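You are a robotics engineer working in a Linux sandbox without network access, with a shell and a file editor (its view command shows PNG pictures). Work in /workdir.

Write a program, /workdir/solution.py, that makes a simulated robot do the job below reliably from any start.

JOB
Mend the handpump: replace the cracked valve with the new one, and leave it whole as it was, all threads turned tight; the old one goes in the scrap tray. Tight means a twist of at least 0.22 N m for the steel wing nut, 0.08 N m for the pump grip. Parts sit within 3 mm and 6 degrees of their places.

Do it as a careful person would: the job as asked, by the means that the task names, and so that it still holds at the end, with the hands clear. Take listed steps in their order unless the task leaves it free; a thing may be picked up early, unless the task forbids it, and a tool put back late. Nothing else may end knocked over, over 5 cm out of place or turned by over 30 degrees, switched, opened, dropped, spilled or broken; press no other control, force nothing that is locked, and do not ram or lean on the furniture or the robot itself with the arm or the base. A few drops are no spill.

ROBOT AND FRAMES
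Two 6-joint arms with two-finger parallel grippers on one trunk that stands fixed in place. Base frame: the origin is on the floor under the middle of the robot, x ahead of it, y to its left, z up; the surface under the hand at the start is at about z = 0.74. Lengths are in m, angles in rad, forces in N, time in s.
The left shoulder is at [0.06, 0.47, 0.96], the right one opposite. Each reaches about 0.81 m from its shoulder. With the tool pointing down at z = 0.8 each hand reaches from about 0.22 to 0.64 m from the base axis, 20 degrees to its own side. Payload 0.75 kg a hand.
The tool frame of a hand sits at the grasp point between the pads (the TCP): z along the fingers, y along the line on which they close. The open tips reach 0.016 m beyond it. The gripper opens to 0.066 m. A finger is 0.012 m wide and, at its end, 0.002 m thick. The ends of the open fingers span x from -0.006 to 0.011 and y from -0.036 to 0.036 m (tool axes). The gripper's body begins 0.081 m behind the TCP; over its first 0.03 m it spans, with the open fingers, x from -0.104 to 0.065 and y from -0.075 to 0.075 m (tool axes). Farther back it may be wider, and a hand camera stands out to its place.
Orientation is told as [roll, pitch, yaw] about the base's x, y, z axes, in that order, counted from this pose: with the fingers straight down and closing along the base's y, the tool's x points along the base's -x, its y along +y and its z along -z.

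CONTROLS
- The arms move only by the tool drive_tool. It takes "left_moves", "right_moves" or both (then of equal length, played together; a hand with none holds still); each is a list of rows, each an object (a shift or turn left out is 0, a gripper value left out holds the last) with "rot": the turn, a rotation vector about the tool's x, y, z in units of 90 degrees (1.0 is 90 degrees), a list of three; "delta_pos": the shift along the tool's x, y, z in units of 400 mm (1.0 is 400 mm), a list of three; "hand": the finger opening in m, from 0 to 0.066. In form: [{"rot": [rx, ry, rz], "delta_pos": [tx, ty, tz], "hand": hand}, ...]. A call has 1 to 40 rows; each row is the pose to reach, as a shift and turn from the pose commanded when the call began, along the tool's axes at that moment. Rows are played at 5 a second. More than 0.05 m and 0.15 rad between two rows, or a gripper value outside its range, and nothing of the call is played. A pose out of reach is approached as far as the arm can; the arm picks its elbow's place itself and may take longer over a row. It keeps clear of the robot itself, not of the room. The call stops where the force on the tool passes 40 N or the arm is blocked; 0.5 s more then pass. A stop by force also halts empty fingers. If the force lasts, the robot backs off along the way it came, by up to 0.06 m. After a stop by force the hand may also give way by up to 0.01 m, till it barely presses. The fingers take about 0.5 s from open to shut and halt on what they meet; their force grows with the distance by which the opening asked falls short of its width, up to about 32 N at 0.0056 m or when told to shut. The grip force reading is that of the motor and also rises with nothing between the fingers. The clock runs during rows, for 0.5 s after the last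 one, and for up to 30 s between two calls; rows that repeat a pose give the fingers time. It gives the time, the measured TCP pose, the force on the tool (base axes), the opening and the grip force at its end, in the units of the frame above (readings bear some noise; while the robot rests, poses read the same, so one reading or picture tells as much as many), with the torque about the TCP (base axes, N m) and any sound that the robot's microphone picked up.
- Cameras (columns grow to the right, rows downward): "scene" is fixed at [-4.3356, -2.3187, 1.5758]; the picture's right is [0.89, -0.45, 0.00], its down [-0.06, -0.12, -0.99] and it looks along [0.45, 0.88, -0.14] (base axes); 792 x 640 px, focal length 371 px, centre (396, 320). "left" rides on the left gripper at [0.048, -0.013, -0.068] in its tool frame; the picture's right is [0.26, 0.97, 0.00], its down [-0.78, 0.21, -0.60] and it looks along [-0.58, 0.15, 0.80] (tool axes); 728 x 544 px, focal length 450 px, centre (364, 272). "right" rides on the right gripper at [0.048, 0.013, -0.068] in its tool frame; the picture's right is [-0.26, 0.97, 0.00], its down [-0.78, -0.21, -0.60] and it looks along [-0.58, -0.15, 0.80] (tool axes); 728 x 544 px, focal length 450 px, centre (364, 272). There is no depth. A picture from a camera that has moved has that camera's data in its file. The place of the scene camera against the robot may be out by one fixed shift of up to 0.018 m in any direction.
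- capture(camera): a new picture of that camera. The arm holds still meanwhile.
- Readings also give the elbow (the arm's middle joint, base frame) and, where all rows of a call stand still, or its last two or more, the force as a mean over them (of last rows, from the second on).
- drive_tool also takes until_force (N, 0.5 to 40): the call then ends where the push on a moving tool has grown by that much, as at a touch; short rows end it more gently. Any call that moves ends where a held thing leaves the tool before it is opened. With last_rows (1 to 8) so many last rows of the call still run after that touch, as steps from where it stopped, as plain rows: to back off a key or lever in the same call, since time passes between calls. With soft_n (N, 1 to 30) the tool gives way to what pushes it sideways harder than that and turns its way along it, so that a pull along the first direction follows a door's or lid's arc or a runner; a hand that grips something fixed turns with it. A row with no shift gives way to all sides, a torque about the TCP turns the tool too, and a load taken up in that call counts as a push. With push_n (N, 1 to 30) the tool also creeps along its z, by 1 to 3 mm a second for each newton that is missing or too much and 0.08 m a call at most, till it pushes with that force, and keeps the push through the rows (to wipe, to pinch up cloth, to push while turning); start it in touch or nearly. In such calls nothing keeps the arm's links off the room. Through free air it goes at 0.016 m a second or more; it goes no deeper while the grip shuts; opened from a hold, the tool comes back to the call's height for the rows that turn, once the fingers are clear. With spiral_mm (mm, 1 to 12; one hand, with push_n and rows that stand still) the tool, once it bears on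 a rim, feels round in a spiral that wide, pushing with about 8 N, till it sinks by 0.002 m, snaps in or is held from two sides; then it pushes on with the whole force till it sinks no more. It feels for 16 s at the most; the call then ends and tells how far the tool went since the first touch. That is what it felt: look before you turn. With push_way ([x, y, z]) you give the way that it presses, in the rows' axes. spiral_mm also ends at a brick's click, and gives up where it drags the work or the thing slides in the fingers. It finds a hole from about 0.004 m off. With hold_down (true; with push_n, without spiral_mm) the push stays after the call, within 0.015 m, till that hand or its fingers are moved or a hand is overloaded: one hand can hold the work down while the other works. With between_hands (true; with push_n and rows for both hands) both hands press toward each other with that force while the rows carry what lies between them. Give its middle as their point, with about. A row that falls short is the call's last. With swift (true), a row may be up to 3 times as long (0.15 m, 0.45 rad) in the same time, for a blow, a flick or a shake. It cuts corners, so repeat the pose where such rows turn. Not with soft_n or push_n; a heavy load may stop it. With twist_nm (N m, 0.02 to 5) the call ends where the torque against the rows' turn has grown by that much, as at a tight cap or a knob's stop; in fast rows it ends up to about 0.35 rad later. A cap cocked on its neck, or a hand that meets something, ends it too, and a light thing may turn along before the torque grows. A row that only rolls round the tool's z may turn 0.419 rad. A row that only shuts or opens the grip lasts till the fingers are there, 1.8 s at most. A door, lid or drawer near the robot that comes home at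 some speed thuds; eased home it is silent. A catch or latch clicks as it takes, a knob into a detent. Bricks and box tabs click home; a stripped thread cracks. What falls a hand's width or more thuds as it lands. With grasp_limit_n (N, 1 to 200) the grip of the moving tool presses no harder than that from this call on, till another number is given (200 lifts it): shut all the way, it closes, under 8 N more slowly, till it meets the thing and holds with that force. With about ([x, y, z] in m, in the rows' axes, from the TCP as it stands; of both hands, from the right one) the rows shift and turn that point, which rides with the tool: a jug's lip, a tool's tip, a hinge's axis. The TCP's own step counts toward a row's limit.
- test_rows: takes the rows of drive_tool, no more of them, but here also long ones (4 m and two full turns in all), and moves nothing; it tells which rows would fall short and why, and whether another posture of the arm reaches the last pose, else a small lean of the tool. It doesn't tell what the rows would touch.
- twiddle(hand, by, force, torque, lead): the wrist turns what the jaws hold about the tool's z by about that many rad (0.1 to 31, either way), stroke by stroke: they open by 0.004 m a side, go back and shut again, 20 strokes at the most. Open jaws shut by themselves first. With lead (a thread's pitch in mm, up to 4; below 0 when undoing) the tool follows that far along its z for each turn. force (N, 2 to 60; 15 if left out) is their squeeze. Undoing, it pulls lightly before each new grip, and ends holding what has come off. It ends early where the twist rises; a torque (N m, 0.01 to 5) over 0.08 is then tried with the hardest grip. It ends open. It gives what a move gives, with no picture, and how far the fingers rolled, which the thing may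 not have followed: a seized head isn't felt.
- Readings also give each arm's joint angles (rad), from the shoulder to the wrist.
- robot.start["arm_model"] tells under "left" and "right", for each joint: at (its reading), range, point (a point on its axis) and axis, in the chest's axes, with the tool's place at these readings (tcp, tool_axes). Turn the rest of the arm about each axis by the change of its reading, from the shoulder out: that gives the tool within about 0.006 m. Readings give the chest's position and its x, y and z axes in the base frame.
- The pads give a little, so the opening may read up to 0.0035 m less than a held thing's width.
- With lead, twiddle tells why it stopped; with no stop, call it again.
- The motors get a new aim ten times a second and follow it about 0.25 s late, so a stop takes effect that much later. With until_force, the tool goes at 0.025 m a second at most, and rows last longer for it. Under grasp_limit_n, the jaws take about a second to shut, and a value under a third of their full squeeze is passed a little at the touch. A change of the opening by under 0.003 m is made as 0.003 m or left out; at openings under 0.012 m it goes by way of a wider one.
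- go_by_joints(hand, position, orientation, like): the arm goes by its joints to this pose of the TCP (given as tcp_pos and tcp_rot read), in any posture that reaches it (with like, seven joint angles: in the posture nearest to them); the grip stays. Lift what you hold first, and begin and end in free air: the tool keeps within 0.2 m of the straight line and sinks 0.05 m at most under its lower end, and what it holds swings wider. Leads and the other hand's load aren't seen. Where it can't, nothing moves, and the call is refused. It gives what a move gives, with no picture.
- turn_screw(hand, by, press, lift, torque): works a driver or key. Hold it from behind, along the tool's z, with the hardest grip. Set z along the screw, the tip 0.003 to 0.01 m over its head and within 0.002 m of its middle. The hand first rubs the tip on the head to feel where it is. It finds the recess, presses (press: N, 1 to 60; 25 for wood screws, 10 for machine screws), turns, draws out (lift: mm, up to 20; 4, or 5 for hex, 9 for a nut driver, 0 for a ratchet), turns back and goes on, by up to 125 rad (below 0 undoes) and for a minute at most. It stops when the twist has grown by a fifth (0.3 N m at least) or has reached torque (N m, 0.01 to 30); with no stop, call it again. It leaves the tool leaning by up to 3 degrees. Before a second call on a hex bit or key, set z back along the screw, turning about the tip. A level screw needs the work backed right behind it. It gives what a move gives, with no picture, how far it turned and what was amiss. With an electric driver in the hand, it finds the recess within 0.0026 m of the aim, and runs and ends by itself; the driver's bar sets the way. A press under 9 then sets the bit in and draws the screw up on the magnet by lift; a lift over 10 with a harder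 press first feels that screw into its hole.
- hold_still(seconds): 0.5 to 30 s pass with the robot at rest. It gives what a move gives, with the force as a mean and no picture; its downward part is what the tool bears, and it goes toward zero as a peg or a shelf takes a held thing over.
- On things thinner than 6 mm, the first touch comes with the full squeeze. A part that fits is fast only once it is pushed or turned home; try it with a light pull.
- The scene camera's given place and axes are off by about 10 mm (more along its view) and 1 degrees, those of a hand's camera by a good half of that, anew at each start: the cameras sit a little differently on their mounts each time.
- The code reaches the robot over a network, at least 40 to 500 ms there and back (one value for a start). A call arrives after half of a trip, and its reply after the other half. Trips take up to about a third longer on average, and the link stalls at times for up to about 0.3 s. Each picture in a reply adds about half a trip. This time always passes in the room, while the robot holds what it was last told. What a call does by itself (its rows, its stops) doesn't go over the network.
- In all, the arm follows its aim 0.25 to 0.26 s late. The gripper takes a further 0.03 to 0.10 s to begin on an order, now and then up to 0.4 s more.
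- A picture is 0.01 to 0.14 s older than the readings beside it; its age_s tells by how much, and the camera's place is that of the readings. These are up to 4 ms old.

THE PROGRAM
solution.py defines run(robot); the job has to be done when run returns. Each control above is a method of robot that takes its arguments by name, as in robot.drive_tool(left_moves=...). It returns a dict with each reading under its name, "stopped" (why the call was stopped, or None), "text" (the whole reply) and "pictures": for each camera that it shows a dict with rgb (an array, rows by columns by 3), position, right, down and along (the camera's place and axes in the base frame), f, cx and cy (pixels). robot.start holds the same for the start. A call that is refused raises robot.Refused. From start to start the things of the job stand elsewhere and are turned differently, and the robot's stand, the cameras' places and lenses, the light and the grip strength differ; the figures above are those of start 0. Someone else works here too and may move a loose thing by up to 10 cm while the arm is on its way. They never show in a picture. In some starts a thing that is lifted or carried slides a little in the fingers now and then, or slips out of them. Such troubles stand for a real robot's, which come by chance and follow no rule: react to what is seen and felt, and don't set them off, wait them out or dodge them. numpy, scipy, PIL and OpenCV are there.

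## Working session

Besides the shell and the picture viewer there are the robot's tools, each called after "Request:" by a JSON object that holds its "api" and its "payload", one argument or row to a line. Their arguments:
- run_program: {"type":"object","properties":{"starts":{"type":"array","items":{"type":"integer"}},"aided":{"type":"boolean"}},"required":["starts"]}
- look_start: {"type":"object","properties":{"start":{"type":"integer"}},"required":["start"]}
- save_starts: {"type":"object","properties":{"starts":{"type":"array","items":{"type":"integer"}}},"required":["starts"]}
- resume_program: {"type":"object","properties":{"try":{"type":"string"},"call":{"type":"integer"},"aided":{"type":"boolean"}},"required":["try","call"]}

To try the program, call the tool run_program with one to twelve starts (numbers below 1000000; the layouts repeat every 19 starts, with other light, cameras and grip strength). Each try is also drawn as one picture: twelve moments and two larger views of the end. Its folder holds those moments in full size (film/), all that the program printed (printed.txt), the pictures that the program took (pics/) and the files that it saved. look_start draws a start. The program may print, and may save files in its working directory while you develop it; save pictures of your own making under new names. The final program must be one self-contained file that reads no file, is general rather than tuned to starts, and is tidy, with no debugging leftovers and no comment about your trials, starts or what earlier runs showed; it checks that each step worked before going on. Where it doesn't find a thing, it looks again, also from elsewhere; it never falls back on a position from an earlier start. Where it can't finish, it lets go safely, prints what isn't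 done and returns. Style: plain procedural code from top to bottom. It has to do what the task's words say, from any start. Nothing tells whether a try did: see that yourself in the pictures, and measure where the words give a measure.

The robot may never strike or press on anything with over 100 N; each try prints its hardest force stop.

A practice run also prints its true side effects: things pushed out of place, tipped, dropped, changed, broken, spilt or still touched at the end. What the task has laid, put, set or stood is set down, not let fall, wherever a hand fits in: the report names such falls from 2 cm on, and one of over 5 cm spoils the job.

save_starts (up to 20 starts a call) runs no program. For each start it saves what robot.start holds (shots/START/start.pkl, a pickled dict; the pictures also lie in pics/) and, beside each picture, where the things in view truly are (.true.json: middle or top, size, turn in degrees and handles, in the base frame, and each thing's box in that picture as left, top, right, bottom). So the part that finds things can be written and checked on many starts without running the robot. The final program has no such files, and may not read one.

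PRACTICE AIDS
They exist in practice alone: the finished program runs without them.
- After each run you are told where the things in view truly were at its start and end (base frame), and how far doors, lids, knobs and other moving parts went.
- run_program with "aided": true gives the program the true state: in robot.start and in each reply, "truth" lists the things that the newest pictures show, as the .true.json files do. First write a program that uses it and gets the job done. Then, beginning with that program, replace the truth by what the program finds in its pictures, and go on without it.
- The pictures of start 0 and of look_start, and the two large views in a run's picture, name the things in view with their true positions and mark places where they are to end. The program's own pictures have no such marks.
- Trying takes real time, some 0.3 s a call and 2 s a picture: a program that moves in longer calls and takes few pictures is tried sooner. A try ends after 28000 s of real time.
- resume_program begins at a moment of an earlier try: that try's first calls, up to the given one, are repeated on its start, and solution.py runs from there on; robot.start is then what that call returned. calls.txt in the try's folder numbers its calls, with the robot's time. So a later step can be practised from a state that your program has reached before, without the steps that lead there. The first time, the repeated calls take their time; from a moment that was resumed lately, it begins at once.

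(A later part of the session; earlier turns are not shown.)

```bash
cd /workdir/dev; cat p70_nuts.py p75_job.py
```

```text
# ---------------------------------------------------------------- the wing nuts
# The half open fingers work a nut like a fork: down on either side of its wings, round, up and back.

PITCH = 0.00125
FREE_HEIGHT = 0.0074  # how far a nut has risen when its thread has run out
FORK_GAP = 0.028
FORK_LIFT = 0.022
FORK_PLAY = np.radians(53)  # how far the fork turns before it meets the wings
ROLL_LIMIT = 2.85
FIRM_TWIST, MOST_TWIST = 0.65, 1.6  # the reading also holds the wrist's friction and the nut's on the cover


def fork_at(name, axes, height, back=0.0):
    """The hand's pose for a nut that has risen by this height, drawn back along the fingers."""
    return pose(HOMES[name] + (0.016 + height) * UP - (FINGER_END - 0.008 + back) * axes[:, 2], axes)


def rolled(joints, roll):
    return np.r_[joints[:5], roll]


def fork_axes(arm, name):
    """The hand's axes, as upright as reach and the pump's grip allow, for working a nut all the way round."""
    room, best = clearance_test(arm, FORK_GAP, [name, "cover", "base"]), (np.inf, None)
    for lean in np.radians(np.arange(0, 25, 2)):
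        for aside in np.radians(np.arange(-90, 91, 15)) if lean else [0.0]:
            axes = tool_axes(bearing(arm, HOMES[name]) + aside, lean)
            postures = [joints_for(arm, fork_at(name, axes, *where)) for where in ((0.0, 0.0), (0.012, FORK_LIFT))]
            if lean < best[0] and all(joints is not None and ease_of(arm, joints) > 0 for joints in postures):
                least = min(room(rolled(postures[0], roll)) for roll in np.linspace(-3, 3, 19))
                cost = lean + 40 * max(0.006 - least, 0) + max(0.15 - ease_of(arm, postures[1]), 0)
                best = min(best, (cost, axes), key=lambda option: option[0])
    note("fork", name, best[0], None if best[1] is None else (np.degrees(np.arccos(-best[1][2, 2])), np.degrees(heading(-best[1][:, 0]))))  #dev
    if best[1] is None:
        raise Trouble(f"the hand cannot get at the {name}")
    return best[1]


def risen(arm, name):
    return arm["things"][name]["at"][2, 3] - COVER_TOP


def raise_fork(arm, name, axes):
    """Bring the fork over a nut, clear of its wings."""
    joints = reach_for(arm, fork_at(name, axes, risen(arm, name), FORK_LIFT))
    arm["grip"] = FORK_GAP
    if apart(hand_at(arm, rolled(arm["joints"], joints[5])), hand_at(arm, joints))[0] > 0.03:
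        go(arm, hand_at(arm, joints))
    else:
        joints = rolled(joints, arm["joints"][5] - 0.12 * arm["pressing"])
        if not any(send(arm, follow(arm, [joints] * 2)) for _ in range(3)):
            raise Trouble(f"the hand does not come clear of the {name}")
    arm["pressing"] = 0


def stroke(arm, name, axes, angle, step=0.41, **options):
    """Turn a nut by half a turn at most (anticlockwise above zero). Ends pressing on it; returns how far it turned."""
    thing, way = arm["things"][name], np.sign(angle)
    low, high = (reach_for(arm, fork_at(name, axes, risen(arm, name), back)) for back in (0.0, FORK_LIFT))
    across = low[5] + wrap(yaw_of(thing["at"]) + np.pi / 2 - yaw_of(hand_at(arm, low)), np.pi)
    starts = [start for start in across + np.pi * np.arange(-2, 3) if abs(start) < ROLL_LIMIT]
    start = min(starts, key=lambda roll: max(way * roll + FORK_PLAY + abs(angle) - ROLL_LIMIT, 0) + 0.01 * abs(roll - arm["joints"][5]))
    end = np.clip(start + way * FORK_PLAY + angle, -ROLL_LIMIT, ROLL_LIMIT)
    now = arm["joints"][5] - 0.12 * arm["pressing"]
    back = [rolled(high, roll) for roll in np.linspace(now, start, 2 + int(abs(now - start) / 0.41))]
    touch = start + way * (FORK_PLAY - 0.2)
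    down = [rolled(high + share * (low - high), start) for share in (0.0, 0.45, 0.8, 1.0)]
    path = back + down + [rolled(low, roll) for roll in ((start + touch) / 2, touch)]
    turning = [rolled(low, roll) for roll in np.linspace(touch, end, 2 + int(abs(end - touch) / step))[1:]]
    if not send(arm, follow(arm, path if options else path + turning)):
        check_nut(arm, name, axes)
        return 0.0
    if options:
        send(arm, follow(arm, turning), **options)
    arm["pressing"] = way
    turned = way * max(way * (arm["joints"][5] - start) - FORK_PLAY, 0)
    height = np.clip(risen(arm, name) + PITCH * turned / (2 * np.pi), 0, FREE_HEIGHT)
    thing["at"] = spun(yaw_of(thing["at"]) + turned, HOMES[name] + height * UP)
    note("stroke", name, np.degrees(turned).round(), "height", height * 1000, "twist", twist_of(arm))  #dev
    return turned


def twist_of(arm):
    """The torque with which the hand turns what it presses on."""
    return abs(arm["torque"] @ chain(arm, arm["joints"])[0][:3, 2])


def check_nut(arm, name, axes):
    """Look at a nut from just above it, or else from farther off."""
    raise_fork(arm, name, axes)
    if not see_in_pump(arm, look(arm), name):
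        if not find_in_pump(arm, name):
            raise Slipped(f"the {name} is not on its rod")
        raise_fork(arm, name, axes)


def spin_nut(arm, name, axes, angle):
    """Turn a nut by about this angle, in quick strokes."""
    way, left_to_turn = np.sign(angle), abs(angle)
    while left_to_turn > 0.3:
        step = 0.2 if way > 0 and risen(arm, name) < 0.0004 else 0.41
        left_to_turn -= max(way * stroke(arm, name, axes, way * min(left_to_turn, np.pi), step), 0.3)


def unscrew(arm, name, leans):
    """Run a nut off its thread, and leave its wings so that the hand can take it."""
    axes = fork_axes(arm, name)
    check_nut(arm, name, axes)
    seat = arm["things"][name].setdefault("seat", np.clip(risen(arm, name), -0.001, 0.0005))  # as the camera sees it
    for _ in range(4):
        spin_nut(arm, name, axes, 2 * np.pi * max(FREE_HEIGHT - risen(arm, name), 0) / PITCH)
        check_nut(arm, name, axes)
        if risen(arm, name) > seat + FREE_HEIGHT - 0.0008:
            break
    spin_nut(arm, name, axes, 2 * np.pi)
    at = arm["things"][name]["at"]
    ways = {more: way_to_take(arm, name, at @ spun(more), leans) for more in np.radians([0, *range(30, 180, 15)])}
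    spin_nut(arm, name, axes, min(ways, key=lambda more: ways[more][0] + 0.1 * (more > 0) if ways[more] else np.inf))
    raise_fork(arm, name, axes)


def run_down(arm, name):
    """Screw a nut down in quick strokes, but not quite to its seat."""
    axes = fork_axes(arm, name)
    check_nut(arm, name, axes)
    for _ in range(5):
        angle = 2 * np.pi * (risen(arm, name) - arm["things"][name]["seat"] - 0.0008) / PITCH
        if angle < 0.8:
            return
        spin_nut(arm, name, axes, -angle if angle < 3 * np.pi else np.pi * -np.floor(angle / np.pi - 1.5))
        check_nut(arm, name, axes)
    raise Slipped(f"the {name} does not run down its thread")


def press_on(arm, name, wanted):
    """Turn on in small steps till the twist is as wanted, and well above that at which the nut still gives way.

    Returns the twist that is then wanted, and whether it was reached before the wrist ran out of room.
    """
    start, twist = arm["joints"][5], twist_of(arm)
    while twist < wanted and arm["aim"][5] > -ROLL_LIMIT - 0.1:
        step, before = np.clip((wanted - twist) / 12 + 0.008, 0.015, 0.05), twist
        if not send(arm, [rolled(arm["aim"], arm["aim"][5] - step)] * 2):
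            break
        twist = twist_of(arm)
        if step > 0.025 and twist - before < 2.5 * step:
            wanted = np.clip(twist + 0.5, wanted, MOST_TWIST)
        note("TWIST", name, np.degrees(arm["joints"][5]).round(1), round(twist, 2), round(wanted, 2))  #dev
    arm["things"][name]["at"] = arm["things"][name]["at"] @ spun(arm["joints"][5] - start)
    return wanted, twist >= wanted


def tighten(arm, name):
    """Turn a nut till it is felt to be tight and seen to sit on the cover."""
    axes, wanted = fork_axes(arm, name), FIRM_TWIST
    for _ in range(16):
        check_nut(arm, name, axes)
        if stroke(arm, name, axes, -1.7, 0.06, twist_nm=0.12) > -1.5 and arm["pressing"]:
            wanted, tight = press_on(arm, name, wanted)
            if tight:
                check_nut(arm, name, axes)
                if risen(arm, name) < arm["things"][name]["seat"] + 0.0012:
                    return
    raise Trouble(f"the {name} does not come tight")


# ---------------------------------------------------------------- the job, step by step

LEFT_TOUR = [(0.27, 0.1, 0.6, 0), (0.26, 0.1, -0.3, 0), (0.24, 0.75, 0.6, 0), (0.24, 0.75, -0.45, 0),
             (0.25, 0.0, 0.0, -1.0), (0.26, 0.1, 0.0, 1.2), (0.25, 0.0, 0.0, 0)]
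RIGHT_TOUR = [(0.32, 0.1, 0.0, 0), (0.3, 0.1, -0.5, 0.6), (0.3, 0.6, 0.5, 0), (0.28, 0.3, 0.0, -0.7)]


def attempts(arm, name, count=5):
    """Count the attempts at a part; before each but the first, look for it unless a hand holds it."""
    thing = arm["things"][name]
    for attempt in range(count):
        if attempt and not thing["holder"]:
            near_home = name in HOMES and thing["at"] is not None and np.linalg.norm((thing["at"][:3, 3] - HOMES[name])[:2]) < 0.05
            if not (near_home and find_in_pump(arm, name)):
                if thing["at"] is not None:
                    thing["at"] = spun(yaw_of(thing["at"]), thing["at"][:3, 3] * [1, 1, 0])
                try:
                    find(arm, name)
                except Trouble:
                    thing["at"] = pose(HOMES[name])
                    if not find_in_pump(arm, name):
                        raise
        yield attempt
    raise Trouble(f"the {name} would not stay in the fingers or in its place")


def get_to_know(left):
    right = left["other"]
    make_way(right)
    learn_camera(left)
    find_pump(left)
    learn_arm(left, LEFT_TOUR)
    right["base"] = left["base"]
    make_way(left)
    learn_camera(right)
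    learn_arm(right, RIGHT_TOUR)
    find(right, "tray")
    find(right, "new valve")
    make_way(right)


def take_out(arm, name):
    """Take a part out of the pump and stand it on the bench."""
    thing = arm["things"][name]
    for _ in attempts(arm, name):
        if on_bench(thing) and not thing["holder"]:
            return
        try:
            place = free_place([arm], name)
            if name in NUTS and not thing["holder"]:
                unscrew(arm, name, leans_for(arm, name, place))
            fetch(arm, name, place)
            return set_down(arm, name, place)
        except Trouble as trouble:
            print(trouble)


def put_in(arm, name):
    """Put a part from the bench into the pump; a nut, on the end of its rod."""
    thing = arm["things"][name]
    place = HOMES[name] + (FREE_HEIGHT * UP if name in NUTS else 0)
    for _ in attempts(arm, name):
        try:
            if not sits(thing, place):
                fetch(arm, name, place)
                fit_in(arm, name, place, (ROD_TOP if name in NUTS else SEAT_RIM) - place[2])
                if not (see_in_pump(arm, look(arm), name) and sits(thing, place)):
                    raise Slipped(f"the {name} does not sit as it should")
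            return
        except Trouble as trouble:
            print(trouble)


def sits(thing, place):
    return not thing["holder"] and np.linalg.norm(thing["at"][:3, 3] - place) < 0.0028 and tilt_of(thing["at"]) < 0.09


def scrap_old_valve(left):
    things, name = left["things"], "old valve"
    for _ in attempts(left, name, 6):
        try:
            if in_tray(things):
                return
            place = apply(things["tray"]["at"], TRAY_FLOOR * UP)
            costs = [(min([lean + cost for lean, cost in leans_for(one, name, place).items()] + [np.inf]), one)
                     for one in (left, left["other"])]
            arm = left if costs[0][0] < max(costs[1][0], 0.65) else left["other"]
            fetch(arm, name, place)
            at = bring_over(arm, name, place, 0.07)
            view = look(arm)
            see_in_hand(arm, view, name)
            if not spot(arm, view, "tray", place, 0.1):
                find(arm, "tray")
            floor = apply(things["tray"]["at"], TRAY_FLOOR * UP)
            if np.linalg.norm(floor - place) > 0.012 or apart(place_of(things[name]), above(at, 0.07))[0] > 0.012:
                raise Slipped("the tray is not where it was")
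            lower(arm, name, pose(floor, at[:3, :3]))
            if not (best_fit(arm, look(arm), name, [things[name]["at"]], ANY_WAY, least=0.4) and in_tray(things)):
                raise Slipped("the old valve is not seen in the tray")
            make_way(left["other"])
            return
        except Trouble as trouble:
            print(trouble)


def in_tray(things):
    valve = things["old valve"]
    return not valve["holder"] and (np.abs((inverse(things["tray"]["at"]) @ valve["at"])[:3, 3]) < [0.05, 0.035, 0.015]).all()


def open_pump(arm):
    for _ in range(5):
        try:
            check_stack(arm)
            if not at_home(arm["things"], "barrel", 0.01):
                return
            carry_stack(arm, stack_park(arm))
        except Slipped as slip:
            print(slip)
    raise Trouble("the barrel would not stay in the fingers")


def close_pump(arm):
    for _ in range(5):
        try:
            check_stack(arm)
            if at_home(arm["things"], "barrel"):
                return square_grip(arm)
            carry_stack(arm, np.eye(4))
        except Slipped as slip:
            print(slip)
    raise Trouble("the pump's upper part does not sit on its base")


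def screw_on(arm, name):
    for _ in attempts(arm, name, 3):
        try:
            put_in(arm, name)
            return run_down(arm, name)
        except Slipped as slip:
            print(slip)


def tighten_nuts(arm):
    """Tighten both nuts, and then feel whether the first one is still tight."""
    for name in ("right nut", "left nut", "right nut"):
        tighten(arm, name)
    find_stack(arm)
    square_grip(arm)


STEPS = [
    ("find the pump, the new valve and the scrap tray", get_to_know),
    ("take off the left wing nut", lambda arm: take_out(arm, "left nut")),
    ("take off the right wing nut", lambda arm: take_out(arm, "right nut")),
    ("lift off barrel, head and cover", open_pump),
    ("take out the cage", lambda arm: take_out(arm, "cage")),
    ("put the cracked valve in the scrap tray", scrap_old_valve),
    ("put in the new valve", lambda arm: put_in(arm, "new valve")),
    ("put back the cage", lambda arm: put_in(arm, "cage")),
    ("put back barrel, head and cover", close_pump),
    ("screw on the left wing nut", lambda arm: screw_on(arm, "left nut")),
    ("screw on the right wing nut", lambda arm: screw_on(arm, "right nut")),
    ("tighten the wing nuts", tighten_nuts),
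]


def set_up(robot):
    things = {name: new_thing(solids, pose(HOMES[name]) if name not in ("new valve", "tray") else None)
              for name, solids in SHAPES.items()}
    left, right = new_arm(robot, "left", things), new_arm(robot, "right", things)
    left["other"], right["other"] = right, left
    return left


def put_down_load(arm):
    """Stand whatever the hand holds on the bench."""
    things = arm["things"]
    if things["barrel"]["holder"] is arm:
        park, at = stack_park(arm), place_of(things["barrel"])
        move_stack(arm, above(at, LIFTED - at[2, 3]), 0.007)
        move_stack(arm, above(park, LIFTED - ON_BENCH), 0.005)
        stand_stack(arm, park)
    for name in GRIPS:
        if things[name]["holder"] is arm:
            set_down(arm, name, free_place([arm], name))


def run(robot):
    spy(robot)  #dev
    left, done = resumed(robot) or (set_up(robot), 0)  #dev
    #final left, done = set_up(robot), 0
    try:
        for title, step in STEPS[done:]:  #dev
        #final for _, step in STEPS:
            note("#####", title)  #dev
            step(left)
            done += 1
            checkpoint(left, done)  #dev
    except (Trouble, robot.Refused) as trouble:
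        note(traceback.format_exc())  #dev
        print("Cannot go on:", trouble)
    for arm in (left, left["other"]):
        for action in (put_down_load, make_way):
            try:
                action(arm)
            except (Trouble, robot.Refused) as trouble:
                print(f"While clearing the {arm['side']} hand:", trouble)
    for title, _ in STEPS[done:]:
        print("Not done:", title)
    if done == len(STEPS):
        print("The pump is mended.")
```

```bash
cd /workdir; ls runs/036_start2; for s in 2 4 5 3; do echo "== $s"; grep "TWIST\|stroke\|#####" runs/035_start$s/log.txt | awk '/tighten the wing/{f=1} f' | awk '{ if ($1=="TWIST") printf "%s:%s ", $4, $5; else printf "\n%s\n", $0}' | cut -c1-900 | grep -v "^$"; done
```

```text
calls.txt
film
film.png
log.txt
pics
printed.txt
solution.py
view001.pkl
view002.pkl
view003.pkl
view004.pkl
view005.pkl
view006.pkl
view007.pkl
view008.pkl
view009.pkl
view010.pkl
view011.pkl
view012.pkl
view013.pkl
view014.pkl
view015.pkl
view016.pkl
view017.pkl
view018.pkl
view019.pkl
view020.pkl
view021.pkl
view022.pkl
view023.pkl
view024.pkl
view025.pkl
view026.pkl
== 2
##### tighten the wing nuts
stroke right nut -97.0 height 0.1229123112548642 twist 0.12281158110673847
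stroke right nut -97.0 height 0.0 twist 0.11993188707753123
stroke right nut -97.0 height 0.0 twist 0.11152855796055142
stroke right nut -40.0 height 0.0 twist 0.08261233741484543
11.9:0.21 9.2:0.25 6.5:0.28 3.7:0.34 1.0:0.35 -1.8:0.39 -4.6:0.41 -7.6:0.49 -10.1:0.51 -13.2:0.53 -16.0:0.55 -18.7:0.61 -21.5:0.62 -24.4:0.65 -27.3:0.72 -29.8:0.75 -32.4:0.83 -35.2:0.83 -38.2:0.85 -41.1:0.87 -43.7:0.94 -46.1:1.05 -49.2:1.03 -52.2:1.05 -54.5:1.14 -57.4:1.08 -60.1:1.24 -62.1:1.21 -64.4:1.3 -66.4:1.33 -67.7:1.32 -69.9:1.3 -71.6:1.22 -74.0:1.45 -74.7:1.52 -75.7:1.49 -76.7:1.48 -77.6:1.49 -78.5:1.52 -79.5:1.55 -80.4:1.54 -81.0:1.55 -82.0:1.57 -82.8:1.57 -83.8:1.59 -84.7:1.63 
stroke left nut -2.0 height 1.0714171097373715 twist 0.022852430261012618
84.7:0.27 83.2:0.39 81.1:0.4 78.5:0.34 75.5:0.36 72.8:0.34 69.7:0.39 67.0:0.41 64.1:0.32 61.6:0.33 58.5:0.36 55.8:0.43 52.5:0.42 49.9:0.38 47.2:0.42 44.3:0.46 41.5:0.47 38.6:0.47 35.8:0.46 32.7:0.49 30.1:0.5 27.0:0.49 24.4:0.54 21.5:0.5 18.7:0.51 15.6:0.53 13.0:0.55 10.3:0.53 6.9:0.56 4.2:0.54 1.3:0.65 -1.4:0.57 -4.4:0.56 -7.3:0.63 -10.1:0.63 -12.8:0.65 -15.6:0.66 -18.6:0.64 -21.2:0.65 -24.1:0.64 -27.1:0.59 -29.8:0.65 -32.7:0.62 -35.4:0.68 -38.5:0.65 -41.3:0.72 -43.9:0.71 -46.9:0.72 -49.8:0.69 -52.3:0.76 -55.3:0.74 -58.0:0.74 -61.1:0.68 -64.1:0.64 -66.9:0.71 -69.4:0.77 -72.6:0.74 -75.0:0.78 -78.3:0.74 -80.7:0.81 -83.7:0.79 -86.1:0.85 -89.1:0.82 -92.4:0.85 -94.8:0.85 -97.5:0.87 -100.7:0.89 -103.5:0.88 -106.3:0.95 -109.3:0.93 -111.9:0.94 -114.9:0.98 -117.9:0.97 -120.5:1.0 -123.6:0.99 -126.3:0.99 -128.9:1.0 -131.9:1.03 -134.4:1.08 -137.3:1.07 -140.1:1.01 -143.1:1.06 -145.9:1.07 -148.7:1.06 
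stroke left nut -1.0 height 0.0 twist 0.12998424506779246
14.1:0.73 11.9:1.11 9.1:1.01 6.6:1.18 4.3:1.13 1.5:1.2 -0.9:1.15 -3.6:1.09 -6.4:1.21 -8.4:1.19 -11.2:1.19 -13.5:1.25 -15.2:1.17 -17.8:1.27 -20.1:1.31 -21.8:1.28 -23.6:1.33 -25.2:1.32 -27.0:1.34 -28.6:1.33 -30.6:1.33 -32.1:1.34 -33.6:1.35 -35.8:1.4 -36.9:1.33 -38.6:1.37 -40.2:1.34 -41.9:1.32 -43.9:1.41 -45.0:1.35 -46.6:1.38 -48.2:1.37 -49.7:1.41 -51.2:1.34 -52.7:1.38 -54.2:1.43 -55.3:1.44 -56.7:1.43 -57.8:1.46 -58.8:1.45 -60.2:1.47 -61.1:1.47 -62.4:1.5 -63.4:1.5 -64.2:1.51 -65.0:1.5 -65.7:1.54 -66.0:1.95 
stroke right nut -1.0 height 0.0 twist 0.12015053981388807
100.8:0.91 
== 4
##### tighten the wing nuts
stroke right nut -97.0 height 0.20489145309749715 twist 0.1126399590646272
stroke right nut -97.0 height 0.0 twist 0.11409400295041866
stroke right nut -80.0 height 0.0 twist 0.023983090005348706
-142.1:0.26 -144.4:0.27 -147.2:0.31 -150.0:0.34 -152.8:0.4 -155.2:0.42 -158.3:0.45 -161.1:0.51 -163.6:0.5 -166.3:0.51 -169.3:0.59 
stroke right nut -0.0 height 0.0 twist 0.06316294353561609
10.1:0.51 7.7:0.56 5.0:0.6 1.8:0.63 -1.0:0.7 -3.8:0.65 -6.4:0.83 -8.6:0.76 -11.1:0.79 -14.2:0.99 -15.6:1.05 -18.2:1.05 -21.4:1.01 -24.1:1.11 -26.8:1.2 -29.0:1.24 -31.4:1.23 -33.3:1.22 -35.7:1.32 -37.5:1.31 -39.2:1.34 -40.6:1.34 -42.2:1.48 -43.3:1.46 -44.2:1.55 -44.9:1.49 -46.3:1.55 -47.0:1.58 -47.8:1.63 
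stroke left nut -2.0 height 1.065221773853997 twist 0.014656586571165893
-42.2:0.29 -44.1:0.42 -45.6:0.4 -48.1:0.39 -51.1:0.39 -54.1:0.43 -57.0:0.5 -59.5:0.43 -62.6:0.44 -65.2:0.42 -68.0:0.5 -70.9:0.47 -73.9:0.45 -76.9:0.51 -79.5:0.51 -82.5:0.49 -85.3:0.54 -88.3:0.55 -90.6:0.52 -93.7:0.57 -96.4:0.56 -99.4:0.64 -102.2:0.62 -105.1:0.61 -108.0:0.6 -110.7:0.64 -113.5:0.68 -116.3:0.71 -119.0:0.73 -122.0:0.7 -124.7:0.68 -127.6:0.71 -130.5:0.73 -133.3:0.73 -136.1:0.77 -138.9:0.76 -141.8:0.77 -144.6:0.82 -147.7:0.81 -150.3:0.79 -153.5:0.83 -156.0:0.83 -158.9:0.85 -161.9:0.82 -164.4:0.86 -167.3:0.86 
stroke left nut -1.0 height 0.5335367653851312 twist 0.12871410031022787
13.2:0.54 10.7:0.59 7.9:0.82 5.1:0.89 2.4:0.89 -0.4:0.89 -3.4:0.92 -5.8:0.95 -8.7:0.98 -11.5:0.98 -14.3:0.99 -17.0:0.99 -20.2:1.04 -23.0:1.05 -25.5:1.01 -28.6:1.07 -31.1:1.09 -34.5:1.07 -37.2:1.14 -39.8:1.07 -42.4:1.19 -45.1:1.15 -47.6:1.16 -50.2:1.17 -52.8:1.15 -55.4:1.25 -57.5:1.23 -59.6:1.18 -62.2:1.29 -63.8:1.41 -64.1:1.63 
stroke right nut -3.0 height 0.0 twist 0.007446427161726817
-44.9:0.4 -45.8:0.67 
== 5
##### tighten the wing nuts
stroke right nut -97.0 height 0.0 twist 0.08997057533963053
stroke right nut -97.0 height 0.0 twist 0.06971312246640284
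stroke right nut -58.0 height 0.0 twist 0.042174674934549704
35.4:0.22 33.4:0.28 30.5:0.26 27.5:0.31 24.7:0.38 22.0:0.41 19.5:0.41 16.5:0.47 13.7:0.51 11.0:0.56 8.2:0.59 5.4:0.61 2.6:0.68 -0.1:0.74 -2.7:0.73 -5.5:0.78 -8.5:0.87 -11.4:0.88 -13.7:0.97 -16.9:1.0 -19.5:1.05 -22.3:1.09 -25.1:1.12 -27.6:1.21 -30.3:1.0 -32.8:1.25 -34.9:1.27 -36.7:1.34 -38.2:1.31 -39.9:1.35 -41.5:1.34 -43.2:1.43 -44.4:1.46 -45.4:1.51 -46.5:1.45 -47.4:1.54 -48.4:1.55 -49.3:1.56 -50.1:1.57 -50.9:1.55 -51.7:1.58 -52.6:1.59 -53.6:1.59 -54.3:1.65 
stroke left nut -2.0 height 0.42252783749833495 twist 0.01926924648190719
-18.4:0.26 -20.0:0.35 -23.0:0.37 -25.6:0.37 -28.7:0.35 -31.6:0.4 -34.3:0.41 -37.1:0.43 -40.2:0.48 -43.0:0.4 -45.7:0.45 -48.6:0.5 -51.5:0.48 -54.5:0.45 -57.1:0.46 -60.3:0.5 -62.8:0.48 -65.7:0.5 -68.6:0.53 -71.5:0.52 -74.3:0.57 -77.1:0.52 -80.0:0.56 -82.8:0.58 -85.6:0.57 -88.3:0.56 -91.1:0.55 -94.1:0.56 -96.8:0.6 -99.7:0.64 -102.5:0.64 -105.2:0.65 -108.2:0.6 -110.9:0.63 -113.8:0.62 -116.8:0.65 -119.4:0.74 -122.3:0.66 -125.2:0.72 -128.2:0.68 -130.9:0.69 -133.5:0.72 -136.3:0.73 -139.4:0.74 -142.1:0.73 -145.4:0.75 -148.2:0.75 -150.8:0.79 -153.4:0.82 -156.6:0.81 -159.2:0.81 -162.0:0.83 -164.9:0.83 -168.1:0.86 
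stroke left nut -1.0 height 0.0 twist 0.15110231011891478
13.6:0.75 10.9:0.81 8.1:0.84 5.2:0.84 2.7:0.89 -0.4:0.82 -3.3:0.91 -5.6:0.93 -8.8:0.98 -11.4:0.95 -14.2:0.97 -17.4:0.82 -20.2:0.99 -22.9:1.0 -25.6:0.99 -28.4:1.02 -31.2:1.07 -34.1:1.05 -36.7:1.07 -39.8:1.11 -42.5:1.13 -45.3:1.12 -48.1:1.17 -50.3:1.18 -53.2:1.13 -55.4:1.18 -58.1:1.22 -60.2:1.09 -63.1:1.25 -65.3:1.22 -66.9:1.45 -67.8:1.82 
stroke right nut -1.0 height 0.0 twist 0.07014760091608647
-51.4:0.42 -52.5:0.68 
== 3
##### tighten the wing nuts
stroke right nut -97.0 height 0.43997496067266534 twist 0.06250689808407768
stroke right nut -97.0 height 0.05859478968456213 twist 0.08265349585206382
stroke right nut -97.0 height 2.160737616091496 twist 0.1096572180179657
stroke right nut -97.0 height 0.0 twist 0.05915460655354567
stroke right nut -97.0 height 0.0 twist 0.11387129699173584
stroke right nut -70.0 height 0.0 twist 0.06999420052229477
-48.3:0.25 -51.0:0.22 -53.6:0.22 -56.2:0.25 -59.2:0.25 -62.2:0.23 -64.7:0.24 -67.5:0.23 -70.5:0.24 -73.5:0.28 -76.4:0.24 -79.2:0.24 -82.3:0.33 -84.7:0.32 -87.5:0.3 -90.6:0.31 -93.2:0.34 -96.3:0.35 -98.8:0.32 -102.0:0.36 -104.7:0.35 -107.4:0.42 -110.5:0.38 -113.0:0.41 -116.3:0.41 -118.6:0.41 -121.5:0.42 -124.4:0.45 -127.4:0.49 -130.1:0.5 -133.0:0.5 -135.9:0.53 -138.5:0.56 -141.5:0.54 -144.1:0.57 -147.3:0.61 -149.6:0.65 -152.6:0.64 -155.4:0.68 -158.4:0.69 -161.1:0.72 -164.0:0.73 -166.7:0.7 -169.7:0.76 
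stroke right nut -0.0 height 0.0 twist 0.030547365497800353
11.7:0.68 9.2:0.78 6.2:0.85 5.3:1.66 
stroke left nut -2.0 height 0.9970166828609767 twist 0.12454665215488406
51.4:0.41 49.6:0.42 46.7:0.4 43.9:0.43 41.2:0.42 38.5:0.43 35.7:0.43 32.5:0.44 30.1:0.4 27.0:0.47 24.4:0.49 21.4:0.47 18.2:0.3 15.6:0.29 12.7:0.33 9.7:0.3 7.1:0.33 3.9:0.33 1.3:0.35 -1.8:0.29 -4.4:0.33 -7.6:0.32 -10.0:0.32 -13.2:0.35 -16.3:0.32 -18.6:0.37 -21.6:0.36 -24.7:0.35 -27.4:0.37 -30.7:0.36 -32.8:0.38 -36.1:0.33 -38.9:0.38 -41.7:0.38 -44.3:0.36 -47.4:0.37 -50.2:0.37 -53.3:0.37 -56.1:0.36 -59.0:0.33 -61.4:0.37 -64.7:0.36 -67.7:0.36 -70.1:0.36 -73.3:0.42 -76.3:0.37 -78.7:0.4 -81.9:0.39 -84.7:0.38 -87.4:0.42 -90.5:0.38 -93.4:0.38 -96.4:0.35 -98.8:0.37 -102.1:0.43 -104.4:0.48 -107.3:0.55 -109.9:0.6 -112.6:0.65 -115.4:0.82 -117.3:0.82 -120.1:0.86 -122.7:0.9 -125.4:0.96 -128.1:1.04 -131.0:1.07 -133.7:1.15 -136.3:1.21 -138.4:1.18 -140.8:1.26 -142.6:1.26 -144.9:1.32 -146.7:1.39 -147.8:1.37 -149.5:1.37 -151.0:1.39 -152.7:1.44 -153.6:1.48 -154.6:1.43 -156.0:1.5 -156.8:1.49 -157.7:1.53 -158
stroke right nut -1.0 height 0.0 twist 0.048898522396770006
5.8:0.72 
```

```bash
cd /workdir; cat dev/helix.py; ls runs | tail -40; cat runs/036_start2/*.txt | head -0; ls runs/036_start2/*.txt; head -c 2500 runs/036_start2/report.txt 2>/dev/null
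```

```text
import re,sys,glob,numpy as np
def nuts(run,begin,end=None):
    L=open(run+'/log.txt').read().split('\n')
    i0=[i for i,l in enumerate(L) if l.startswith('##### '+begin)]
    if not i0: return None
    i1=[i for i,l in enumerate(L) if end and l.startswith('##### '+end)]
    py=[float(re.search(r'\[\S+, (\S+),',l).group(1)) for l in L if 'TRUTH pump barrel' in l][0]
    out={'left':[],'right':[]}
    for l in L[i0[0]:i1[0] if i1 else None]:
        m=re.search(r'TRUTH steel wing nut \[(\S+), (\S+), (\S+)\] yaw (\S+) tilt (\S+) \[(\S+), (\S+)\]',l)
        if m:
            x,y,z,yaw,tilt,f,t=map(float,m.groups())
            if abs(x-.49)<.003 and z<0.925 and z>.9: out['left' if y>py else 'right'].append((yaw,z,f,t))
    return out
H=21.35
def helix(D):
    best=[]
    for ph in np.arange(0,1.25,0.01):
        ok=0;zs=[]
        for yaw,z,f,t in D:
            o=ph+1.25*((yaw+90)/360); c=(z+f+t)/3*1000-902-H/2
            o=o+1.25*np.round((c-o)/1.25)
            e=max(abs(902+o-f*1000),abs(902+o+H/2-z*1000),abs(902+o+H-t*1000))
            ok+=max(e-0.5,0); zs.append(o)
        best.append((ok,ph,zs))
    m=min(b[0] for b in best); g=[b for b in best if b[0]<m+0.03]
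    return g[0][1],g[-1][1],m,g[len(g)//2][2]
for run in sys.argv[1:]:
    for lab,args in (('before',('take off the left','lift off')),('after',('screw on the left',))):
        N=nuts(run,*args)
        if not N: continue
        for side,D in N.items():
            D=[d for d in D if d[2]<0.9085]
            if len(D)<2: continue
            a,b,m,zs=helix(D)
            if lab=='after': print(run[-11:],lab,side,f'phase {a:.2f}-{b:.2f} err {m:.2f} n={len(D)} final z {zs[-1]:.2f} yaw {D[-1][0]}', 'put-on', [ (d[0],d[2]) for d in N[side] if d[2]>0.908][-1:])
026_start16
026_start2
026_start3
026_start4
026_start5
026_start6
026_start8
027_start2
028_start3
029_start2
030_start3
031_start2
032_start3
033_start0
034_start0
034_start1
034_start10
034_start12
034_start14
034_start18
034_start2
034_start3
034_start4
034_start5
034_start6
034_start8
035_start0
035_start1
035_start10
035_start12
035_start14
035_start18
035_start2
035_start3
035_start4
035_start5
035_start6
035_start8
036_start2
036_start4
runs/036_start2/calls.txt
runs/036_start2/log.txt
runs/036_start2/printed.txt
```

```bash
cd /workdir; python dev/helix.py runs/035_start* runs/026_start*; grep "TWIST\|stroke\|#####\|TRUTH steel" runs/035_start3/log.txt | awk '/screw on the left/{f=1} f' | grep -v TWIST | cut -c1-150 | head -150
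```

```text
/035_start0 after left phase 1.20-1.21 err 0.01 n=23 final z 0.16 yaw -32.0 put-on [(-30.0, 0.909)]
/035_start0 after right phase 0.00-1.24 err 0.16 n=16 final z -0.51 yaw 128.0 put-on [(-50.0, 0.909)]
/035_start1 after left phase 0.00-1.24 err 0.00 n=21 final z 0.37 yaw -15.0 put-on [(-30.0, 0.909)]
/035_start1 after right phase 0.75-0.77 err 0.21 n=13 final z -0.18 yaw -1.0 put-on [(110.0, 0.909)]
035_start10 after left phase 0.00-1.24 err 0.00 n=21 final z 0.19 yaw -1.0 put-on [(-28.0, 0.909)]
035_start10 after right phase 0.39-0.42 err 0.00 n=14 final z -0.33 yaw 58.0 put-on [(179.0, 0.909)]
035_start12 after left phase 0.00-1.24 err 0.00 n=24 final z 0.28 yaw -29.0 put-on [(-28.0, 0.909)]
035_start12 after right phase 0.30-0.32 err 0.24 n=15 final z -0.50 yaw 36.0 put-on [(-68.0, 0.909)]
035_start14 after left phase 1.20-1.20 err 0.08 n=39 final z 0.13 yaw -37.0 put-on [(-28.0, 0.909)]
035_start14 after right phase 1.10-1.11 err 0.24 n=18 final z -0.17 yaw -100.0 put-on [(0.0, 0.909)]
/035_start2 after left phase 1.17-1.23 err 0.15 n=6 final z 0.15 yaw -31.0 put-on [(-30.0, 0.909)]
/035_start2 after right phase 0.61-0.66 err 0.30 n=10 final z -0.51 yaw -60.0 put-on [(140.0, 0.909)]
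/035_start3 after left phase 1.24-1.24 err 0.26 n=22 final z 1.08 yaw -135.0 put-on [(-31.0, 0.909)]
/035_start3 after right phase 0.00-1.24 err 0.35 n=13 final z -0.89 yaw 19.0 put-on [(-39.0, 0.909)]
/035_start4 after left phase 1.12-1.12 err 0.08 n=22 final z 0.13 yaw -15.0 put-on [(-14.0, 0.909)]
/035_start4 after right phase 1.10-1.12 err 0.00 n=13 final z -0.49 yaw 168.0 put-on [(-31.0, 0.909)]
/035_start5 after left phase 1.16-1.22 err 0.11 n=6 final z 0.15 yaw -30.0 put-on [(-30.0, 0.909)]
/035_start5 after right phase 0.53-0.55 err 0.00 n=12 final z -0.49 yaw -28.0 put-on [(141.0, 0.909)]
/035_start6 after left phase 1.01-1.02 err 0.93 n=19 final z -0.07 yaw -45.0 put-on [(-30.0, 0.909)]
/035_start6 after right phase 1.14-1.17 err 0.06 n=12 final z -0.48 yaw 157.0 put-on [(-47.0, 0.909)]
/035_start8 after left phase 1.16-1.16 err 0.10 n=22 final z 0.13 yaw -28.0 put-on [(-32.0, 0.909)]
/035_start8 after right phase 0.56-0.69 err 0.38 n=11 final z -0.56 yaw -72.0 put-on [(142.0, 0.909)]
/026_start1 after left phase 1.16-1.21 err 0.38 n=10 final z -0.09 yaw -98.0 put-on [(-40.0, 0.909)]
/026_start1 after right phase 0.36-0.47 err 0.00 n=15 final z -0.11 yaw 117.0 put-on [(179.0, 0.909)]
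026_start12 after left phase 1.06-1.09 err 0.16 n=21 final z -0.01 yaw -43.0 put-on [(-41.0, 0.909)]
026_start12 after right phase 0.52-0.53 err 0.34 n=15 final z -0.50 yaw -27.0 put-on [(110.0, 0.909)]
026_start16 after left phase 1.10-1.16 err 0.06 n=9 final z -0.03 yaw -63.0 put-on [(-40.0, 0.909)]
026_start16 after right phase 1.08-1.11 err 0.01 n=8 final z -0.16 yaw -92.0 put-on [(-20.0, 0.909)]
/026_start4 after left phase 0.37-0.40 err 0.42 n=21 final z 0.00 yaw 159.0 put-on [(160.0, 0.909)]
/026_start4 after right phase 1.03-1.24 err 0.25 n=15 final z -0.33 yaw -154.0 put-on [(-33.0, 0.909)]
/026_start5 after left phase 0.32-0.47 err 0.00 n=19 final z 0.43 yaw -82.0 put-on [(157.0, 0.909)]
/026_start6 after left phase 0.47-0.48 err 0.15 n=21 final z 0.05 yaw 147.0 put-on [(150.0, 0.909)]
/026_start6 after right phase 1.21-1.22 err 0.34 n=15 final z -0.18 yaw -134.0 put-on [(-51.0, 0.909)]
/026_start8 after left phase 1.09-1.12 err 0.19 n=21 final z 0.07 yaw -30.0 put-on [(-29.0, 0.909)]
/026_start8 after right phase 0.87-1.10 err 0.00 n=8 final z -0.38 yaw -125.0 put-on [(-40.0, 0.909)]
##### screw on the left wing nut
      TRUTH steel wing nut [0.326, 0.229, 0.751] yaw -70.0 tilt 0 [0.74, 0.762]
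      TRUTH steel wing nut [0.488, 0.21, 0.939] yaw -29.0 tilt 1 [0.928, 0.95]
      TRUTH steel wing nut [0.49, 0.21, 0.92] yaw -31.0 tilt 0 [0.909, 0.931]
      TRUTH steel wing nut [0.49, 0.21, 0.92] yaw -31.0 tilt 0 [0.909, 0.931]
      TRUTH steel wing nut [0.49, 0.21, 0.92] yaw -31.0 tilt 0 [0.909, 0.931]
stroke left nut -110.0 height 6.1763356676054455 twist 0.08462789714698844
stroke left nut -179.0 height 5.55332787554637 twist 0.07400911377579582
stroke left nut -180.0 height 4.929605745435806 twist 0.11482427485278701
stroke left nut -180.0 height 4.306250888963059 twist 0.049300160676464234
stroke left nut -180.0 height 3.681676602502062 twist 0.04826272839441707
stroke left nut -180.0 height 3.0580444176601054 twist 0.04818730328716478
stroke left nut -180.0 height 2.4343329355670855 twist 0.0486515909625044
stroke left nut -72.0 height 2.1851636316992757 twist 0.0754009577167704
      TRUTH steel wing nut [0.49, 0.21, 0.916] yaw 149.0 tilt 0 [0.905, 0.927]
stroke left nut -109.0 height 1.7848681562873168 twist 0.05282964319003127
stroke left nut -180.0 height 1.1609846722585597 twist 0.03990679373263724
stroke left nut -140.0 height 0.6737499972350404 twist 0.10505328419534006
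      TRUTH steel wing nut [0.49, 0.21, 0.914] yaw 77.0 tilt 0 [0.904, 0.925]
      TRUTH steel wing nut [0.294, 0.3, 0.751] yaw 1.0 tilt 0 [0.74, 0.762]
##### screw on the right wing nut
      TRUTH steel wing nut [0.49, 0.21, 0.914] yaw 77.0 tilt 0 [0.904, 0.925]
      TRUTH steel wing nut [0.294, 0.3, 0.751] yaw 1.0 tilt 0 [0.74, 0.762]
      TRUTH steel wing nut [0.49, 0.21, 0.914] yaw 77.0 tilt 0 [0.904, 0.925]
      TRUTH steel wing nut [0.488, 0.091, 0.938] yaw -39.0 tilt 0 [0.927, 0.948]
      TRUTH steel wing nut [0.49, 0.21, 0.914] yaw 77.0 tilt 0 [0.904, 0.925]
      TRUTH steel wing nut [0.49, 0.089, 0.922] yaw -40.0 tilt 1 [0.911, 0.934]
      TRUTH steel wing nut [0.49, 0.21, 0.914] yaw 77.0 tilt 0 [0.904, 0.925]
      TRUTH steel wing nut [0.49, 0.09, 0.92] yaw -39.0 tilt 0 [0.909, 0.931]
      TRUTH steel wing nut [0.49, 0.21, 0.914] yaw 77.0 tilt 0 [0.904, 0.925]
      TRUTH steel wing nut [0.49, 0.09, 0.92] yaw -39.0 tilt 0 [0.909, 0.931]
stroke right nut -114.0 height 6.44855488487942 twist 0.0930093969328111
stroke right nut -180.0 height 5.824549269729254 twist 0.05888215795195013
stroke right nut -180.0 height 5.2010675069607135 twist 0.06979030292786767
stroke right nut -180.0 height 4.577461111248371 twist 0.05992542520137907
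stroke right nut -180.0 height 3.954036552435665 twist 0.06214131896125663
stroke right nut -180.0 height 3.3299890429712695 twist 0.08175701627729612
stroke right nut -180.0 height 2.706421618746013 twist 0.03319128960083351
stroke right nut -180.0 height 2.081882811976195 twist 0.13193621711729137
stroke right nut -68.0 height 1.845202990960469 twist 0.09989968845469387
      TRUTH steel wing nut [0.49, 0.21, 0.914] yaw 77.0 tilt 0 [0.904, 0.925]
      TRUTH steel wing nut [0.49, 0.09, 0.915] yaw -40.0 tilt 0 [0.904, 0.926]
stroke right nut -113.0 height 1.4168842132233113 twist 0.07954243223932984
stroke right nut -180.0 height 0.7929797980849327 twist 0.08109444896752525
stroke right nut -33.0 height 0.679753791565563 twist 0.05783975032371039
      TRUTH steel wing nut [0.49, 0.21, 0.914] yaw 77.0 tilt 0 [0.904, 0.925]
      TRUTH steel wing nut [0.49, 0.09, 0.914] yaw -11.0 tilt 0 [0.903, 0.925]
##### tighten the wing nuts
      TRUTH steel wing nut [0.49, 0.21, 0.914] yaw 77.0 tilt 0 [0.904, 0.925]
      TRUTH steel wing nut [0.49, 0.09, 0.914] yaw -11.0 tilt 0 [0.903, 0.925]
stroke right nut -97.0 height 0.43997496067266534 twist 0.06250689808407768
      TRUTH steel wing nut [0.49, 0.21, 0.914] yaw 77.0 tilt 0 [0.904, 0.925]
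      TRUTH steel wing nut [0.49, 0.09, 0.914] yaw -111.0 tilt 0 [0.903, 0.924]
stroke right nut -97.0 height 0.05859478968456213 twist 0.08265349585206382
      TRUTH steel wing nut [0.49, 0.21, 0.914] yaw 77.0 tilt 0 [0.904, 0.925]
      TRUTH steel wing nut [0.49, 0.09, 0.913] yaw 150.0 tilt 0 [0.903, 0.924]
stroke right nut -97.0 height 2.160737616091496 twist 0.1096572180179657
      TRUTH steel wing nut [0.49, 0.21, 0.914] yaw 77.0 tilt 0 [0.904, 0.925]
      TRUTH steel wing nut [0.49, 0.09, 0.913] yaw 54.0 tilt 0 [0.902, 0.924]
stroke right nut -97.0 height 0.0 twist 0.05915460655354567
      TRUTH steel wing nut [0.49, 0.21, 0.914] yaw 77.0 tilt 0 [0.904, 0.925]
      TRUTH steel wing nut [0.49, 0.09, 0.913] yaw -46.0 tilt 0 [0.902, 0.923]
stroke right nut -97.0 height 0.0 twist 0.11387129699173584
      TRUTH steel wing nut [0.49, 0.21, 0.914] yaw 77.0 tilt 0 [0.904, 0.925]
      TRUTH steel wing nut [0.49, 0.09, 0.912] yaw -145.0 tilt 0 [0.902, 0.923]
stroke right nut -70.0 height 0.0 twist 0.06999420052229477
      TRUTH steel wing nut [0.49, 0.21, 0.914] yaw 77.0 tilt 0 [0.904, 0.925]
      TRUTH steel wing nut [0.49, 0.09, 0.912] yaw 25.0 tilt 0 [0.901, 0.923]
stroke right nut -0.0 height 0.0 twist 0.030547365497800353
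      TRUTH steel wing nut [0.49, 0.21, 0.914] yaw 77.0 tilt 0 [0.904, 0.925]
      TRUTH steel wing nut [0.49, 0.09, 0.912] yaw 19.0 tilt 0 [0.901, 0.923]
      TRUTH steel wing nut [0.49, 0.21, 0.914] yaw 77.0 tilt 0 [0.904, 0.925]
stroke left nut -2.0 height 0.9970166828609767 twist 0.12454665215488406
      TRUTH steel wing nut [0.49, 0.21, 0.914] yaw -135.0 tilt 1 [0.903, 0.925]
      TRUTH steel wing nut [0.49, 0.21, 0.914] yaw -135.0 tilt 1 [0.903, 0.925]
      TRUTH steel wing nut [0.49, 0.09, 0.912] yaw 19.0 tilt 1 [0.901, 0.923]
stroke right nut -1.0 height 0.0 twist 0.048898522396770006
      TRUTH steel wing nut [0.49, 0.21, 0.914] yaw -135.0 tilt 1 [0.903, 0.925]
      TRUTH steel wing nut [0.49, 0.09, 0.912] yaw 19.0 tilt 1 [0.901, 0.923]
      TRUTH steel wing nut [0.49, 0.21, 0.914] yaw -135.0 tilt 1 [0.903, 0.925]
      TRUTH steel wing nut [0.49, 0.09, 0.912] yaw 19.0 tilt 1 [0.901, 0.923]
```

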